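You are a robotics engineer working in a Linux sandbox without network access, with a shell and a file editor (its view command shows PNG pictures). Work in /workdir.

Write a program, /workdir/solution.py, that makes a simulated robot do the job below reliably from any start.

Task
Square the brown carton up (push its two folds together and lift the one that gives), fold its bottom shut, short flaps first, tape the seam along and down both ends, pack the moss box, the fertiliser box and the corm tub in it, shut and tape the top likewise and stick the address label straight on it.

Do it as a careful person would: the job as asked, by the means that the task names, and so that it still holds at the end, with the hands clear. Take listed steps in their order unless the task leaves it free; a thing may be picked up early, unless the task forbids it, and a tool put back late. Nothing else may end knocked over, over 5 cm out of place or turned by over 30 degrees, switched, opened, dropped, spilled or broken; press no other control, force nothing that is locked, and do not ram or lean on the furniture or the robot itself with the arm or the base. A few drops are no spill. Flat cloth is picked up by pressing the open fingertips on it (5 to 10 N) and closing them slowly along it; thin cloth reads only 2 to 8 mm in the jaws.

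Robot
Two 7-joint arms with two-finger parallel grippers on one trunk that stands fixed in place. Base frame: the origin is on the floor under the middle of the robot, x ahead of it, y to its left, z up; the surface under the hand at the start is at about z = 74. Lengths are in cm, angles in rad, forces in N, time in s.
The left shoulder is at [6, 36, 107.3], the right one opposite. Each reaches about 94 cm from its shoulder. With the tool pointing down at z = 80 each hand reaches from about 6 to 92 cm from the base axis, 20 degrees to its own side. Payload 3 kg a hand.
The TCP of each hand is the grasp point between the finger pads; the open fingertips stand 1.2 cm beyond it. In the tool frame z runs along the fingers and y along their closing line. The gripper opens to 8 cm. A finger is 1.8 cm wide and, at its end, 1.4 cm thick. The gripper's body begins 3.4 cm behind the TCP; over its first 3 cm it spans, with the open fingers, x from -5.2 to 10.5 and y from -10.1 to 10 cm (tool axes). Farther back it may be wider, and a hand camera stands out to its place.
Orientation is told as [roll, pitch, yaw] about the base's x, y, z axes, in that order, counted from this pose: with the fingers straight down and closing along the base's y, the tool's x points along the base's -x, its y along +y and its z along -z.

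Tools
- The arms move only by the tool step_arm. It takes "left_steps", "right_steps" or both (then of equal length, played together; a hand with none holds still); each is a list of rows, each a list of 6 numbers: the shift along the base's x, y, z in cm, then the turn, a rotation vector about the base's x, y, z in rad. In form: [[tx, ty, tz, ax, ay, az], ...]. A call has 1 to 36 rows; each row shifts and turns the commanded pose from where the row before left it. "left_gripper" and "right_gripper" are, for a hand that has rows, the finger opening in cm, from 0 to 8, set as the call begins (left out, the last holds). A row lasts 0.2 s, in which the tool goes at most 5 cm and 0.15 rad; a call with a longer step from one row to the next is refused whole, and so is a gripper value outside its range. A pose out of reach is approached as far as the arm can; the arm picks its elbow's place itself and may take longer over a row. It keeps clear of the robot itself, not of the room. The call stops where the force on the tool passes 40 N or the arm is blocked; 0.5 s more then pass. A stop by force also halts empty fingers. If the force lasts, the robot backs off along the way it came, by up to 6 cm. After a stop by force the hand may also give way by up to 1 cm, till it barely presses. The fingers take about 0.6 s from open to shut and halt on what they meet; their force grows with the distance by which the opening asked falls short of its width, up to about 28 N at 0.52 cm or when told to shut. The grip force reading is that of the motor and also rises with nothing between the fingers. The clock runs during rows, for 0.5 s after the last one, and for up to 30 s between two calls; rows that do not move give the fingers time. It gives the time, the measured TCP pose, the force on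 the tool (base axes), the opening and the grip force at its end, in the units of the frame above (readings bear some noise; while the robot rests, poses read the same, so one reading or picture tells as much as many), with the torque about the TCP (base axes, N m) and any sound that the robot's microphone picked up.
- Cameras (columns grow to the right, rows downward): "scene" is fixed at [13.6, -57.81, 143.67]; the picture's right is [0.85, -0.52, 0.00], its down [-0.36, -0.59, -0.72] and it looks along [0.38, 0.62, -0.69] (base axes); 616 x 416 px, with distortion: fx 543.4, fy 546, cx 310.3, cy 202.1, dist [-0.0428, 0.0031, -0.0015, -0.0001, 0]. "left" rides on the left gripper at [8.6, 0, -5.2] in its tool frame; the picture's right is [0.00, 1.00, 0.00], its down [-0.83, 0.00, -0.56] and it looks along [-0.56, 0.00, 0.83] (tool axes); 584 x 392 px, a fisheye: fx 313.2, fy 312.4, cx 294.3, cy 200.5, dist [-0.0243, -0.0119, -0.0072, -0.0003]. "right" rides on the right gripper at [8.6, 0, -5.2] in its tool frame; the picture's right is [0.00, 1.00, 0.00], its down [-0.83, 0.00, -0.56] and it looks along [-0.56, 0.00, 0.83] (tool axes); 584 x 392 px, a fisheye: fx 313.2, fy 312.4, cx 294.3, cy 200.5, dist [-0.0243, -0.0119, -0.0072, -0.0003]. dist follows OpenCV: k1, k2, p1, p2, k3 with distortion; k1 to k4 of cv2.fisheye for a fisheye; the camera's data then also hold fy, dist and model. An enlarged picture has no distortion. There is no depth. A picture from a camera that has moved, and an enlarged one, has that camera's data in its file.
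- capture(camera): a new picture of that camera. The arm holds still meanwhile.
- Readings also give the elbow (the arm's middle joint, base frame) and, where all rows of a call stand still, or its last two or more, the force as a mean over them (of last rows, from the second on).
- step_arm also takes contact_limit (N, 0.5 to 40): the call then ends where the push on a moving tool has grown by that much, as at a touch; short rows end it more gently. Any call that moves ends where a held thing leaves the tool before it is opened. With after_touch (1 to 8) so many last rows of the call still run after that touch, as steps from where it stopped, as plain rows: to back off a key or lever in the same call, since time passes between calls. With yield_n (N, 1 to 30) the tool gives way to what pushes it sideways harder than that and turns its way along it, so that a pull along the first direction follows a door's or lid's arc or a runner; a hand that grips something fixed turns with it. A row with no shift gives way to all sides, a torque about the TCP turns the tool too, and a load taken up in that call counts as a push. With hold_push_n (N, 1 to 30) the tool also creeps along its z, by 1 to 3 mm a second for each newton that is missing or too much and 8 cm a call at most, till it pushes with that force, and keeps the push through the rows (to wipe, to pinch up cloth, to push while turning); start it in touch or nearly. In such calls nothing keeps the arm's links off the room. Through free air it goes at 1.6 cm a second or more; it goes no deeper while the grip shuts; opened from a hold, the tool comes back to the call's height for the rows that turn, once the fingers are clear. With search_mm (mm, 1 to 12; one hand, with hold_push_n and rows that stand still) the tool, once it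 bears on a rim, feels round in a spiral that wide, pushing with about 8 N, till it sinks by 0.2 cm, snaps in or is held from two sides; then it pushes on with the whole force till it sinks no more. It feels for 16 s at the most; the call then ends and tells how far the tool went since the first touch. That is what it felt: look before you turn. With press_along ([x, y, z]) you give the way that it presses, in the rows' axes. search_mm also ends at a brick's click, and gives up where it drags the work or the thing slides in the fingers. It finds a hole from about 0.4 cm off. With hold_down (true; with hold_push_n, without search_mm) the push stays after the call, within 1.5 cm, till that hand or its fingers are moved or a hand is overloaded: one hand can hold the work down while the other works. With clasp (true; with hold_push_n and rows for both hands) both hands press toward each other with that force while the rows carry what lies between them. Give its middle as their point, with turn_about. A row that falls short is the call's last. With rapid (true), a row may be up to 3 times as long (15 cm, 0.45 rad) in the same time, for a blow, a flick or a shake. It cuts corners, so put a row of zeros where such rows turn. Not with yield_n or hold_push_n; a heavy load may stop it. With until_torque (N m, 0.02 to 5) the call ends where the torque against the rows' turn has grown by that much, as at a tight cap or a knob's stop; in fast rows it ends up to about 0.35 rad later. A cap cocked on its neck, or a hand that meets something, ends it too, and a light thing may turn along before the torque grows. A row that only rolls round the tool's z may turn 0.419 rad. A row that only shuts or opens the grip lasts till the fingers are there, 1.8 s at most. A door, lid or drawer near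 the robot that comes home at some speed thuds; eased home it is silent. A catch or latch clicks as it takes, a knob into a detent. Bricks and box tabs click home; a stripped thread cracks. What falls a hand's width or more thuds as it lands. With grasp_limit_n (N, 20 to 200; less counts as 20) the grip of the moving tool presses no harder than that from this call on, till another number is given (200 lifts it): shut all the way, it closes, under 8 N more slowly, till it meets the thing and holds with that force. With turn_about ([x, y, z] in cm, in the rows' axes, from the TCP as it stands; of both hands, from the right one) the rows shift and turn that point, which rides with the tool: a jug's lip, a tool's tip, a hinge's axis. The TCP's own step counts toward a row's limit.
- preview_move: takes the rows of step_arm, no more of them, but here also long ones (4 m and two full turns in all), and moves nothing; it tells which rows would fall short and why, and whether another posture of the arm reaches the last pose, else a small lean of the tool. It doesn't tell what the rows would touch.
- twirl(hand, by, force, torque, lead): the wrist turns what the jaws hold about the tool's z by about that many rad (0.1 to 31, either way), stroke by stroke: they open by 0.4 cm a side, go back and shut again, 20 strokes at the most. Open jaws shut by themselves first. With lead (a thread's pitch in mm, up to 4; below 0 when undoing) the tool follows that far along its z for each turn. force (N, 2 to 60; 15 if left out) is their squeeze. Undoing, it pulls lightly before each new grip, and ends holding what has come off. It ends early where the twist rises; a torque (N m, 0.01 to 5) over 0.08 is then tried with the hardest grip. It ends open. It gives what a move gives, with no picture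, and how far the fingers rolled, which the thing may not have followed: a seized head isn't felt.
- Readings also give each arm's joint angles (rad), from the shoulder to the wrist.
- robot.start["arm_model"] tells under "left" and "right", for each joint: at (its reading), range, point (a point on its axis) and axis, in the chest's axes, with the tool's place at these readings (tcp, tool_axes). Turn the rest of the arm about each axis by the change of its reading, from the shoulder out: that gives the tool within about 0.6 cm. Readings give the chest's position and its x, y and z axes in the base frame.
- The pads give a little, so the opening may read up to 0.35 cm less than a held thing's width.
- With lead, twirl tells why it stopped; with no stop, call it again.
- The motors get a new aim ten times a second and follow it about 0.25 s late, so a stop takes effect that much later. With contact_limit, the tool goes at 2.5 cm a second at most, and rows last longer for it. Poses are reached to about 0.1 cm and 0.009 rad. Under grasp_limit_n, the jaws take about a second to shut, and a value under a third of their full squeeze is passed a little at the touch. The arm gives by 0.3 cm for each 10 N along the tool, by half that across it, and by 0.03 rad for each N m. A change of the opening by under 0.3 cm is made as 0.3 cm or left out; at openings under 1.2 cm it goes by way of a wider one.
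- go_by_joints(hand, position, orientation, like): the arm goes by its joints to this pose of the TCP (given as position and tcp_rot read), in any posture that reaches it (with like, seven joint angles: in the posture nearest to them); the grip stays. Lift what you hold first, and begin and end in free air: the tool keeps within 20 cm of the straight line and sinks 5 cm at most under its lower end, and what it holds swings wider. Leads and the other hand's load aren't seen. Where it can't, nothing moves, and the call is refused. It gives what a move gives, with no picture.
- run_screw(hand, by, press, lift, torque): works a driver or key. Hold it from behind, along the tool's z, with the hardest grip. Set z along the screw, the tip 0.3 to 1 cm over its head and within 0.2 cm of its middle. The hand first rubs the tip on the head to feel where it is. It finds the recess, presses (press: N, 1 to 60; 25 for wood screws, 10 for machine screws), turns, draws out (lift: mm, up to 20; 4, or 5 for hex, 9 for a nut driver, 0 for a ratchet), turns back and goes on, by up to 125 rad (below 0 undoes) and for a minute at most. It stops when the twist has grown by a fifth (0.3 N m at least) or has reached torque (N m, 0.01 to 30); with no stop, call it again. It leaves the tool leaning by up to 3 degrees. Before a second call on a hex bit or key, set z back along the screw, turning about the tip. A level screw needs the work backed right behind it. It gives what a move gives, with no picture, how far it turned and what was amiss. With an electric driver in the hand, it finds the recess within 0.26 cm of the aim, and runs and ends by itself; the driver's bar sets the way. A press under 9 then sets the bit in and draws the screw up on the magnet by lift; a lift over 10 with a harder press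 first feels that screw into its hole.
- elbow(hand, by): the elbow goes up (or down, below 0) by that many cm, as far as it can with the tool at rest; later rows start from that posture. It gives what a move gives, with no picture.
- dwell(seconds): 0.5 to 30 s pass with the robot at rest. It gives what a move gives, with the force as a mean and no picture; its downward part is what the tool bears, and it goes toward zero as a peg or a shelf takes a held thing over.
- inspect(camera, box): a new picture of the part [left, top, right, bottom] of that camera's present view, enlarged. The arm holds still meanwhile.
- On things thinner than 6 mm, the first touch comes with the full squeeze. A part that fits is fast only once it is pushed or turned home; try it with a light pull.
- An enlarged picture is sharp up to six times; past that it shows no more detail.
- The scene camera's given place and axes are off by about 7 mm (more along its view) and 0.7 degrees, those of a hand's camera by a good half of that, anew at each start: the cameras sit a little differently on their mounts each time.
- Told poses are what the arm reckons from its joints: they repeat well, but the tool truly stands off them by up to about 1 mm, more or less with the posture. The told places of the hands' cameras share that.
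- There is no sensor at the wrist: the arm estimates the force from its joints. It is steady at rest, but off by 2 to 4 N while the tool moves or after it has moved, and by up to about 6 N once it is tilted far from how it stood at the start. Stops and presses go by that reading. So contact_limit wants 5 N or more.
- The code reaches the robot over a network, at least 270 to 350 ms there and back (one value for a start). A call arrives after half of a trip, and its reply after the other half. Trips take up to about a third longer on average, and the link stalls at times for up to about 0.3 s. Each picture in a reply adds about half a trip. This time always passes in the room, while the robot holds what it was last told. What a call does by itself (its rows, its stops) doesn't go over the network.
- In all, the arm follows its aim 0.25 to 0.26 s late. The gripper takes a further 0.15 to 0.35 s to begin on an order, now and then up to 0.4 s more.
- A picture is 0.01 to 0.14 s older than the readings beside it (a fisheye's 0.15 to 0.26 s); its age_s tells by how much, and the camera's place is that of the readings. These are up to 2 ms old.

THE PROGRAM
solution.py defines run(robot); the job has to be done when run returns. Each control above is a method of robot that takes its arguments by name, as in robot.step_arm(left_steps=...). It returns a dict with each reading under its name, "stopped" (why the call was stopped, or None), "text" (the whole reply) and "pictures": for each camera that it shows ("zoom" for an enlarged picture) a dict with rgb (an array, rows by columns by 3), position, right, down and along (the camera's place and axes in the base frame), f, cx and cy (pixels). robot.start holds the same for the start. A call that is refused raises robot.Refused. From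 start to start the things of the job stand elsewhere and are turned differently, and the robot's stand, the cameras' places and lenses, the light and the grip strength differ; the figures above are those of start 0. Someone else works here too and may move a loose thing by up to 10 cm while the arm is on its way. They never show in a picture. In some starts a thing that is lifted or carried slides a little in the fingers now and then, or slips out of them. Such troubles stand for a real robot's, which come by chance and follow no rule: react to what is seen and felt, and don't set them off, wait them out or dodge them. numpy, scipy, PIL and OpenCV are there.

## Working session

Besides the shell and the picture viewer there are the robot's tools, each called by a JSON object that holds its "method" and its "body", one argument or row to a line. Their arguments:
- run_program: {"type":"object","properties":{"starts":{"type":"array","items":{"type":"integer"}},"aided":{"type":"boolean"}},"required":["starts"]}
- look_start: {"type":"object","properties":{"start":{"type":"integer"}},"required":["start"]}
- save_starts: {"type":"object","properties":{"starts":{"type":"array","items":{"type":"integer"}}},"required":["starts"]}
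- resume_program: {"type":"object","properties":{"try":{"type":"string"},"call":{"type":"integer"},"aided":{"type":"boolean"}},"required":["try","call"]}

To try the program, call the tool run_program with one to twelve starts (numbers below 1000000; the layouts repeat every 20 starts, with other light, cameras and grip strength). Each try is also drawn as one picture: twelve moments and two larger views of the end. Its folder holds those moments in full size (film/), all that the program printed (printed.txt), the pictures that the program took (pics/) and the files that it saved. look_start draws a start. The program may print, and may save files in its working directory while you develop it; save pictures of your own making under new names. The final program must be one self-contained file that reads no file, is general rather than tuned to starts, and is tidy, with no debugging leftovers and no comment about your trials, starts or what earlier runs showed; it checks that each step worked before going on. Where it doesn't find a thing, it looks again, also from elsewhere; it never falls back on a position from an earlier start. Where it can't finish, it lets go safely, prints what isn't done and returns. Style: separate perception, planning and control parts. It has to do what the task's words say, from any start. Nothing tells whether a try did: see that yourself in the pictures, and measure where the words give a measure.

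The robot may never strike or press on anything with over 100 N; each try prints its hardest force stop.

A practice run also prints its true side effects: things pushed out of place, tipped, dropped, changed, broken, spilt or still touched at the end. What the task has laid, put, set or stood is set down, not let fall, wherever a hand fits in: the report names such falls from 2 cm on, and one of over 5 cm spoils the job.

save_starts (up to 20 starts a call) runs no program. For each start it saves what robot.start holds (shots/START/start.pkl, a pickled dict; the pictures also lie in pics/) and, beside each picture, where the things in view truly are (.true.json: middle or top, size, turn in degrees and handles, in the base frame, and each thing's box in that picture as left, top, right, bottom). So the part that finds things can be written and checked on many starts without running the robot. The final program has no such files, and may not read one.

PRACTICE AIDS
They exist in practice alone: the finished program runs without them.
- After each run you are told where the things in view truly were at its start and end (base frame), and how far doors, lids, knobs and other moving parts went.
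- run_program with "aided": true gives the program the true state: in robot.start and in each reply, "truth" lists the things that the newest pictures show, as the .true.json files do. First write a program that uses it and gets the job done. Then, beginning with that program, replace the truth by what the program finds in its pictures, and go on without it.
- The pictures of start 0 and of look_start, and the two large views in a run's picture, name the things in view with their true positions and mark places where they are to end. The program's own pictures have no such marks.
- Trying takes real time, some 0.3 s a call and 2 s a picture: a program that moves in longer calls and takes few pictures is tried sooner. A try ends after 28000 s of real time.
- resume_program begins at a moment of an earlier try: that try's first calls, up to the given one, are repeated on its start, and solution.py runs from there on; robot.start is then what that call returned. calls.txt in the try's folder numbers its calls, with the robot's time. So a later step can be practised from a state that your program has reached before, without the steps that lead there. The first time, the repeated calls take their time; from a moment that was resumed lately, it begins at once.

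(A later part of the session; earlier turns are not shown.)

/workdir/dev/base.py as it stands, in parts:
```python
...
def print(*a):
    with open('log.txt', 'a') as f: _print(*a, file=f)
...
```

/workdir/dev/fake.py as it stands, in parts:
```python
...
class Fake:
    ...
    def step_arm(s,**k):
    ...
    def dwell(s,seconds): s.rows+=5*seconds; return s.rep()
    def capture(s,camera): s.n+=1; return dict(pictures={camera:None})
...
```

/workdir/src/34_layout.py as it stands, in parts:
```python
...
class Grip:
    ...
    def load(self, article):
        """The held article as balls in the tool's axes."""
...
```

{"method": "resume_program", "body": {
  "try": "104_start193",
  "call": 27
}}

```text
start 193: the program ran to its end; ended at 81 s after 5 calls; force stops 0; side effects: cp corms is still touched; picture: runs/106_start193/film.png
truly, at the start (base frame, cm): brown carton middle [63.2, -15.1, 74.2], turned -114.0 degrees; moss box middle [45.6, 11.8, 76.0], turned 103.0 degrees; brown carton inside top [59.6, -13.5, 80.8], turned -114.0 degrees; fertiliser box middle [54.6, 5.8, 75.5], turned 86.0 degrees; corm tub middle [46.7, -4.7, 76.6], turned -19.0 degrees; address label middle [67.5, 7.2, 81.5], turned -84.0 degrees; brown carton back bottom flap middle [50.6, -23.7, 75.0], turned to 0.0 degrees (shut 90.0, open 0.0); brown carton right bottom flap middle [49.5, -27.0, 74.4], turned to -0.0 degrees (shut 90.0, open 0.0); brown carton back wall middle [57.8, -26.9, 75.0], turned to 178.0 degrees (shut 90.0, open 0.0); brown carton right wall middle [56.3, -30.1, 74.4], turned to 2.0 degrees (shut 90.0, open 0.0); label feeder middle [71.5, 7.6, 77.7], turned -84.0 degrees; brown carton front bottom flap middle [56.0,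 -11.8, 74.2], turned to 0.0 degrees (shut 90.0, open 0.0); brown carton right top flap middle [63.2, -33.2, 74.4], turned to -0.0 degrees (shut 90.0, open 0.0); brown carton back top flap middle [65.0, -30.2, 75.0], turned to 0.0 degrees (shut 90.0, open 0.0); brown carton left bottom flap middle [57.8, -8.8, 74.8], turned to 0.0 degrees (shut 90.0, open 0.0); brown carton left wall middle [64.6, -11.9, 74.8], turned to 2.0 degrees (shut 90.0, open 0.0)
truly, at the end (base frame, cm): moss box middle [45.6, 11.8, 76.0], turned 103.0 degrees; brown carton inside top [59.6, -13.5, 80.8], turned -114.0 degrees; fertiliser box middle [54.6, 5.8, 75.5], turned 86.0 degrees; corm tub middle [46.6, -4.9, 85.6], turned -19.0 degrees; address label middle [67.5, 7.2, 81.5], turned -84.0 degrees; brown carton left bottom flap middle [57.8, -8.8, 74.8], turned to 0.0 degrees (shut 90.0, open 0.0); brown carton front bottom flap middle [56.0, -11.8, 74.2], turned to 0.0 degrees (shut 90.0, open 0.0); brown carton back bottom flap middle [50.6, -23.7, 75.0], turned to 0.0 degrees (shut 90.0, open 0.0); brown carton left wall middle [64.6, -11.9, 74.8], turned to 2.0 degrees (shut 90.0, open 0.0); brown carton right bottom flap middle [49.5, -27.0, 74.4], turned to -0.0 degrees (shut 90.0, open 0.0); brown carton back wall middle [57.8, -26.9, 75.0], turned to 178.0 degrees (shut 90.0, open 0.0); brown carton left top flap middle [71.4, -15.0, 74.8], turned to 0.0 degrees (shut 90.0, open 0.0); label feeder middle [71.5, 7.6, 77.7], turned -84.0 degrees; square post middle [66.7, -69.5, 83.2], turned -90.0 degrees; brown carton right wall middle [56.3, -30.1, 74.4], turned to 2.0 degrees (shut 90.0, open 0.0); brown carton front top flap middle [70.3, -18.4, 74.2], turned to 0.0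 degrees (shut 90.0, open 0.0)
truly, parts that move: brown carton back bottom flap turns from 90 (shut) to 0 (open) degrees: 0 at the start, 0 to 0 on the way, 0 at the end; brown carton right bottom flap turns from 90 (shut) to 0 (open) degrees: -0 at the start, -0 to -0 on the way, -0 at the end; brown carton back wall turns from 90 (shut) to 0 (open) degrees: 178 at the start, 178 to 178 on the way, 178 at the end; brown carton right wall turns from 90 (shut) to 0 (open) degrees: 2 at the start, 2 to 2 on the way, 2 at the end; brown carton front bottom flap turns from 90 (shut) to 0 (open) degrees: 0 at the start, 0 to 0 on the way, 0 at the end; brown carton right top flap turns from 90 (shut) to 0 (open) degrees: -0 at the start, -0 to -0 on the way, -0 at the end; brown carton back top flap turns from 90 (shut) to 0 (open) degrees: 0 at the start, 0 to 0 on the way, 0 at the end; brown carton left bottom flap turns from 90 (shut) to 0 (open) degrees: 0 at the start, 0 to 0 on the way, 0 at the end
set 73.8 [46.59, -4.9, 79.1] 4.95 20.7 [1.8, -0.5, 0.7] None []
lift 75.2 [46.63, -4.94, 81.03] 4.95 20.6 [1.9, -1.5, 0.3] None []
lift 76.5 [46.6, -4.88, 88.07] 4.95 21.2 [-0.1, -0.5, 0.3] None []
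wait 80.3 [46.6, -4.91, 88.09] 4.95 21.0 [0.0, 0.0, -0.6] None []
```

```bash
cd /workdir && cat > solution.py <<'EOF'
import numpy as np
def show(r, tag):
    print(tag, r['t'], r['left_position'], r['left_opening'], r['left_grip_force'], r['left_ft_force'], r.get('stopped'), [l for l in r['text'].splitlines() if 'heard' in l])
def run(robot):
    r=robot.step_arm(left_steps=[[0,0,0.667,0,0,0]]*3); show(r,'lift')
    r=robot.step_arm(left_steps=[[0,0,2.333,0,0,0]]*3); show(r,'lift')
    r=robot.dwell(seconds=3); show(r,'wait')
    robot.capture(camera='left')
EOF
```

```text
(no output)
```

{"method": "resume_program", "body": {
  "try": "104_start193",
  "call": 27
}}

```text
start 193: the program ran to its end; ended at 80 s after 4 calls; force stops 0; side effects: cp corms is still touched; picture: runs/107_start193/film.png
truly, at the start (base frame, cm): brown carton middle [63.2, -15.1, 74.2], turned -114.0 degrees; moss box middle [45.6, 11.8, 76.0], turned 103.0 degrees; brown carton inside top [59.6, -13.5, 80.8], turned -114.0 degrees; fertiliser box middle [54.6, 5.8, 75.5], turned 86.0 degrees; corm tub middle [46.7, -4.7, 76.6], turned -19.0 degrees; address label middle [67.5, 7.2, 81.5], turned -84.0 degrees; brown carton back bottom flap middle [50.6, -23.7, 75.0], turned to 0.0 degrees (shut 90.0, open 0.0); brown carton right bottom flap middle [49.5, -27.0, 74.4], turned to -0.0 degrees (shut 90.0, open 0.0); brown carton back wall middle [57.8, -26.9, 75.0], turned to 178.0 degrees (shut 90.0, open 0.0); brown carton right wall middle [56.3, -30.1, 74.4], turned to 2.0 degrees (shut 90.0, open 0.0); label feeder middle [71.5, 7.6, 77.7], turned -84.0 degrees; brown carton front bottom flap middle [56.0, -11.8, 74.2], turned to 0.0 degrees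 (shut 90.0, open 0.0); brown carton right top flap middle [63.2, -33.2, 74.4], turned to -0.0 degrees (shut 90.0, open 0.0); brown carton back top flap middle [65.0, -30.2, 75.0], turned to 0.0 degrees (shut 90.0, open 0.0); brown carton left bottom flap middle [57.8, -8.8, 74.8], turned to 0.0 degrees (shut 90.0, open 0.0); brown carton left wall middle [64.6, -11.9, 74.8], turned to 2.0 degrees (shut 90.0, open 0.0)
truly, at the end (base frame, cm): moss box middle [45.6, 11.8, 76.0], turned 103.0 degrees; brown carton inside top [59.6, -13.5, 80.8], turned -114.0 degrees; fertiliser box middle [54.6, 5.8, 75.5], turned 86.0 degrees; corm tub middle [46.6, -4.9, 85.6], turned -19.0 degrees; address label middle [67.5, 7.2, 81.5], turned -84.0 degrees; brown carton left bottom flap middle [57.8, -8.8, 74.8], turned to 0.0 degrees (shut 90.0, open 0.0); brown carton front bottom flap middle [56.0, -11.8, 74.2], turned to 0.0 degrees (shut 90.0, open 0.0); brown carton back bottom flap middle [50.6, -23.7, 75.0], turned to 0.0 degrees (shut 90.0, open 0.0); brown carton left wall middle [64.6, -11.9, 74.8], turned to 2.0 degrees (shut 90.0, open 0.0); brown carton right bottom flap middle [49.5, -27.0, 74.4], turned to -0.0 degrees (shut 90.0, open 0.0); brown carton back wall middle [57.8, -26.9, 75.0], turned to 178.0 degrees (shut 90.0, open 0.0); brown carton left top flap middle [71.4, -15.0, 74.8], turned to 0.0 degrees (shut 90.0, open 0.0); label feeder middle [71.5, 7.6, 77.7], turned -84.0 degrees; square post middle [66.7, -69.5, 83.2], turned -90.0 degrees; brown carton right wall middle [56.3, -30.1, 74.4], turned to 2.0 degrees (shut 90.0, open 0.0); brown carton front top flap middle [70.3, -18.4, 74.2], turned to 0.0 degrees (shut 90.0, open 0.0)
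truly, parts that move: brown carton back bottom flap turns from 90 (shut) to 0 (open) degrees: 0 at the start, 0 to 0 on the way, 0 at the end; brown carton right bottom flap turns from 90 (shut) to 0 (open) degrees: -0 at the start, -0 to -0 on the way, -0 at the end; brown carton back wall turns from 90 (shut) to 0 (open) degrees: 178 at the start, 178 to 178 on the way, 178 at the end; brown carton right wall turns from 90 (shut) to 0 (open) degrees: 2 at the start, 2 to 2 on the way, 2 at the end; brown carton front bottom flap turns from 90 (shut) to 0 (open) degrees: 0 at the start, 0 to 0 on the way, 0 at the end; brown carton right top flap turns from 90 (shut) to 0 (open) degrees: -0 at the start, -0 to -0 on the way, -0 at the end; brown carton back top flap turns from 90 (shut) to 0 (open) degrees: 0 at the start, 0 to 0 on the way, 0 at the end; brown carton left bottom flap turns from 90 (shut) to 0 (open) degrees: 0 at the start, 0 to 0 on the way, 0 at the end
lift 74.0 [46.63, -4.95, 81.01] 4.95 20.7 [0.4, -0.6, -0.2] None []
lift 75.4 [46.6, -4.9, 88.04] 4.95 20.6 [1.0, -0.6, -1.1] None []
wait 79.1 [46.63, -4.92, 88.07] 4.95 21.2 [0.9, -1.3, -0.8] None []
```

```bash
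cd /workdir && cp bak/final_104.py solution.py && cat /tmp/ends.py | head -40; ls runs/104_start190/pics | grep png | tail -14 | tr '\n' ' '; sed -n 610,660p src/44_job.py
```

```text
exec(open('/workdir/dev/lib.py').read())
rows=[]
for name in sys.argv[1:]:
    R=Run(name); L=open('/workdir/runs/%s/log.txt'%name).read().splitlines()
    ims=[]
    for i,l in enumerate(L):
        if 'TAPE down' in l and 'FIT Carton' in L[i-1]:
            v=list(map(float,L[i-1].split('(')[1].split(')')[0].split())); up='z78' in L[i-1] or 'z85' not in L[i-1]
            c=Carton(*v[:3],'upright' if up else 'on flaps',(SHUT,SHUT))
            ns=[int(x.split()[0][1:]) for x in L[max(0,i-16):i] if ' capt views_round' in x][-4:]
            for inw,n in zip(inwards(c),(ns[0],ns[2])):
                vw=R.view(n); top=c.middle+4.8*Z-Carton.LONG*inw
                s=np.linspace(-7,7,210); d=np.linspace(-1,9.6,159)
                P=top+s[None,:,None]*c.side-d[:,None,None]*Z
                ims.append(np.clip(vw.sample(vw.shot.picture['rgb'],P)[:,:,::-1]*1.7,0,255).astype(np.uint8))
    rows.append(np.hstack((ims+[ims[0]*0]*6)[:6]))
cv2.imwrite('/tmp/a.png',np.vstack(rows))
467_left.png 470_right.png 472_right.png 475_right.png 477_right.png 528_left.png 530_left.png 533_right.png 536_right.png 539_left.png 570_left.png 572_left.png 575_right.png 577_right.png 
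    # ---------------------------------------------------------------------------- the label

    def take_label(self):
        """The lower finger lifts the label's end before the jaws shut, so that it cannot jam between them."""
        hands, label = self.hands, self.world.feeder.label()
        views = self.eyes.look("left", viewpoint(label.at(0, 0, label.z), label.yaw, 48, 22))
        label = find_label(views, label)
        if label is None:
            raise Trouble("the label was not found")
        grip = label_grip(label)
        self.travel("left", "take label", shifted(grip, 3 * Z - 6 * label.along), grip)
        hands.go("left", shifted(grip, -1.3 * Z - 3 * label.along), step=1, grip=3)
        hands.go("left", shifted(grip, -1.3 * Z), grip, step=0.4)
        hands.grip("left", 0, grasp_limit_n=200)
        for _ in range(2):
            if hands.opening("left") > 0.3:
                hands.grip("left", 2.5)
                hands.grip("left", 0)
        hands.go("left", shifted(grip, 1.5 * (Z - label.along)), step=0.3)
        hands.go("left", *[shifted(grip, up * Z - back * label.along) for back, up in ((4, 5), (8, 12))], step=0.8)
        self.planner.load["left"] = LABEL_BALLS

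    def stick_label(self):
        if self.planner.load["left"] is not LABEL_BALLS:
            self.carton_in_place()
            self.take_label()
        hands, spot = self.hands, label_spot(self.world.carton)
        self.travel("left", "lay label", label_lay(spot, 10), label_lay(spot))
        self.travel("right", "press label", label_press(spot, 9, 9), label_press(spot, 2.9, 0))
        hands.go("left", label_lay(spot, 3), step=1.5)
        hands.go("left", label_lay(spot, 0.1), step=0.25)
        hands.go("right", label_press(spot, 2.9, 2), step=1, grip=2.5)
        hands.go("right", label_press(spot, 2.9, -0.5), step=0.25)
        hands.grip("left", 1.5)
        self.planner.load["left"] = NO_LOAD
        hands.go("left", backed(label_lay(spot, 0.1), 3), step=0.3)
        hands.go("left", backed(label_lay(spot, 0.1), 18), step=2)
        hands.go("right", label_press(spot, 2.9, 2), step=0.7)
        for along in (0.0, -2.9):
            hands.go("right", label_press(spot, along, 1.5, 12), step=1.5)
            hands.go("right", label_press(spot, along, -0.45, 12), step=0.25)
            hands.go("right", label_press(spot, along, 1.5, 12), step=0.7)
        hands.go("right", label_press(spot, 6, 14, 12), step=2)
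        carton = self.look_at_carton(self.world.carton)
        label = find_label(self.views, label_spot(carton))
        if label is None:
            raise Trouble("the label is not seen on the carton")
        if abs(wrap(label.yaw - carton.yaw, 180)) > 8:
            print("The label is not straight.")
```

```bash
cd /workdir && cat > /tmp/fin.py <<'EOF'
import sys,glob,cv2,numpy as np
rows=[]
for d in sys.argv[1:]:
    fs=sorted(glob.glob('/workdir/runs/%s/pics/*.png'%d))[-4:]
    ims=[]
    for f in (fs[0],fs[2]):
        im=cv2.imread(f)[90:310,172:412]
        im=np.clip(im*1.25,0,255).astype(np.uint8)
        ims.append(im)
    im=np.hstack(ims); cv2.putText(im,d[-3:],(4,16),0,0.55,(255,255,255),2); rows.append(im)
while len(rows)%3: rows.append(rows[0]*0)
cv2.imwrite('/tmp/a.png',np.vstack([np.hstack(rows[i:i+3]) for i in range(0,len(rows),3)]))
EOF
python3 /tmp/fin.py 104_start19{0,1,2,4,5,6,7,8,9}
```

```text
(no output)
```

View /tmp/a.png

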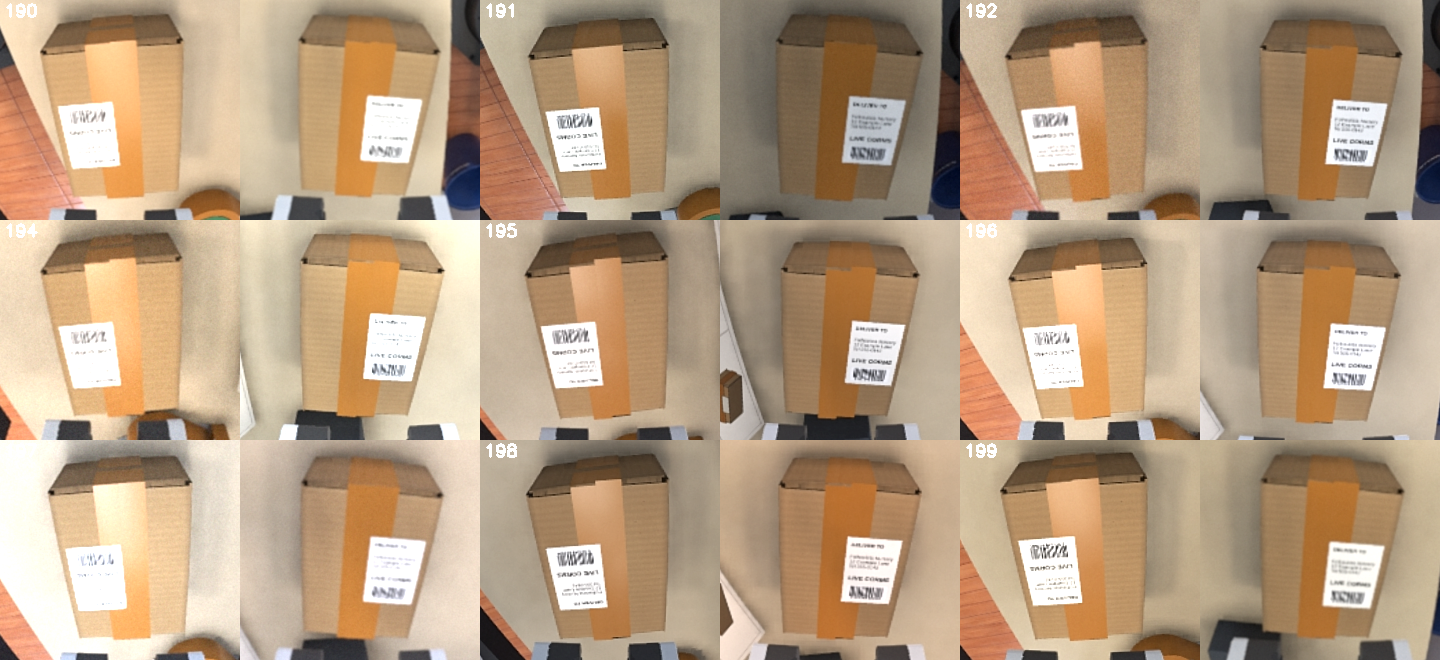

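```bash
cd /workdir && cat > /tmp/packed.py <<'EOF'
import sys,glob,cv2,json,numpy as np
rows=[]
for d in sys.argv[1:]:
    fs=sorted(glob.glob('/workdir/runs/%s/pics/*_left.png'%d))
    pick=[f for f in fs if abs(json.load(open(f[:-3]+'json'))['position'][2]-105.2)<0.8 and abs(json.load(open(f[:-3]+'json'))['along'][2]+0.83)<0.02]
    im=cv2.imread(pick[-1])[40:280,152:432]
    im=np.clip(im*1.35,0,255).astype(np.uint8); cv2.putText(im,d[-3:],(4,16),0,0.55,(255,255,255),2); rows.append(im)
while len(rows)%5: rows.append(rows[0]*0)
cv2.imwrite('/tmp/a.png',np.vstack([np.hstack(rows[i:i+5]) for i in range(0,len(rows),5)]))
EOF
python3 /tmp/packed.py 104_start19{0,1,2,4,5,6,7,8,9}
```

```text
(no output)
```

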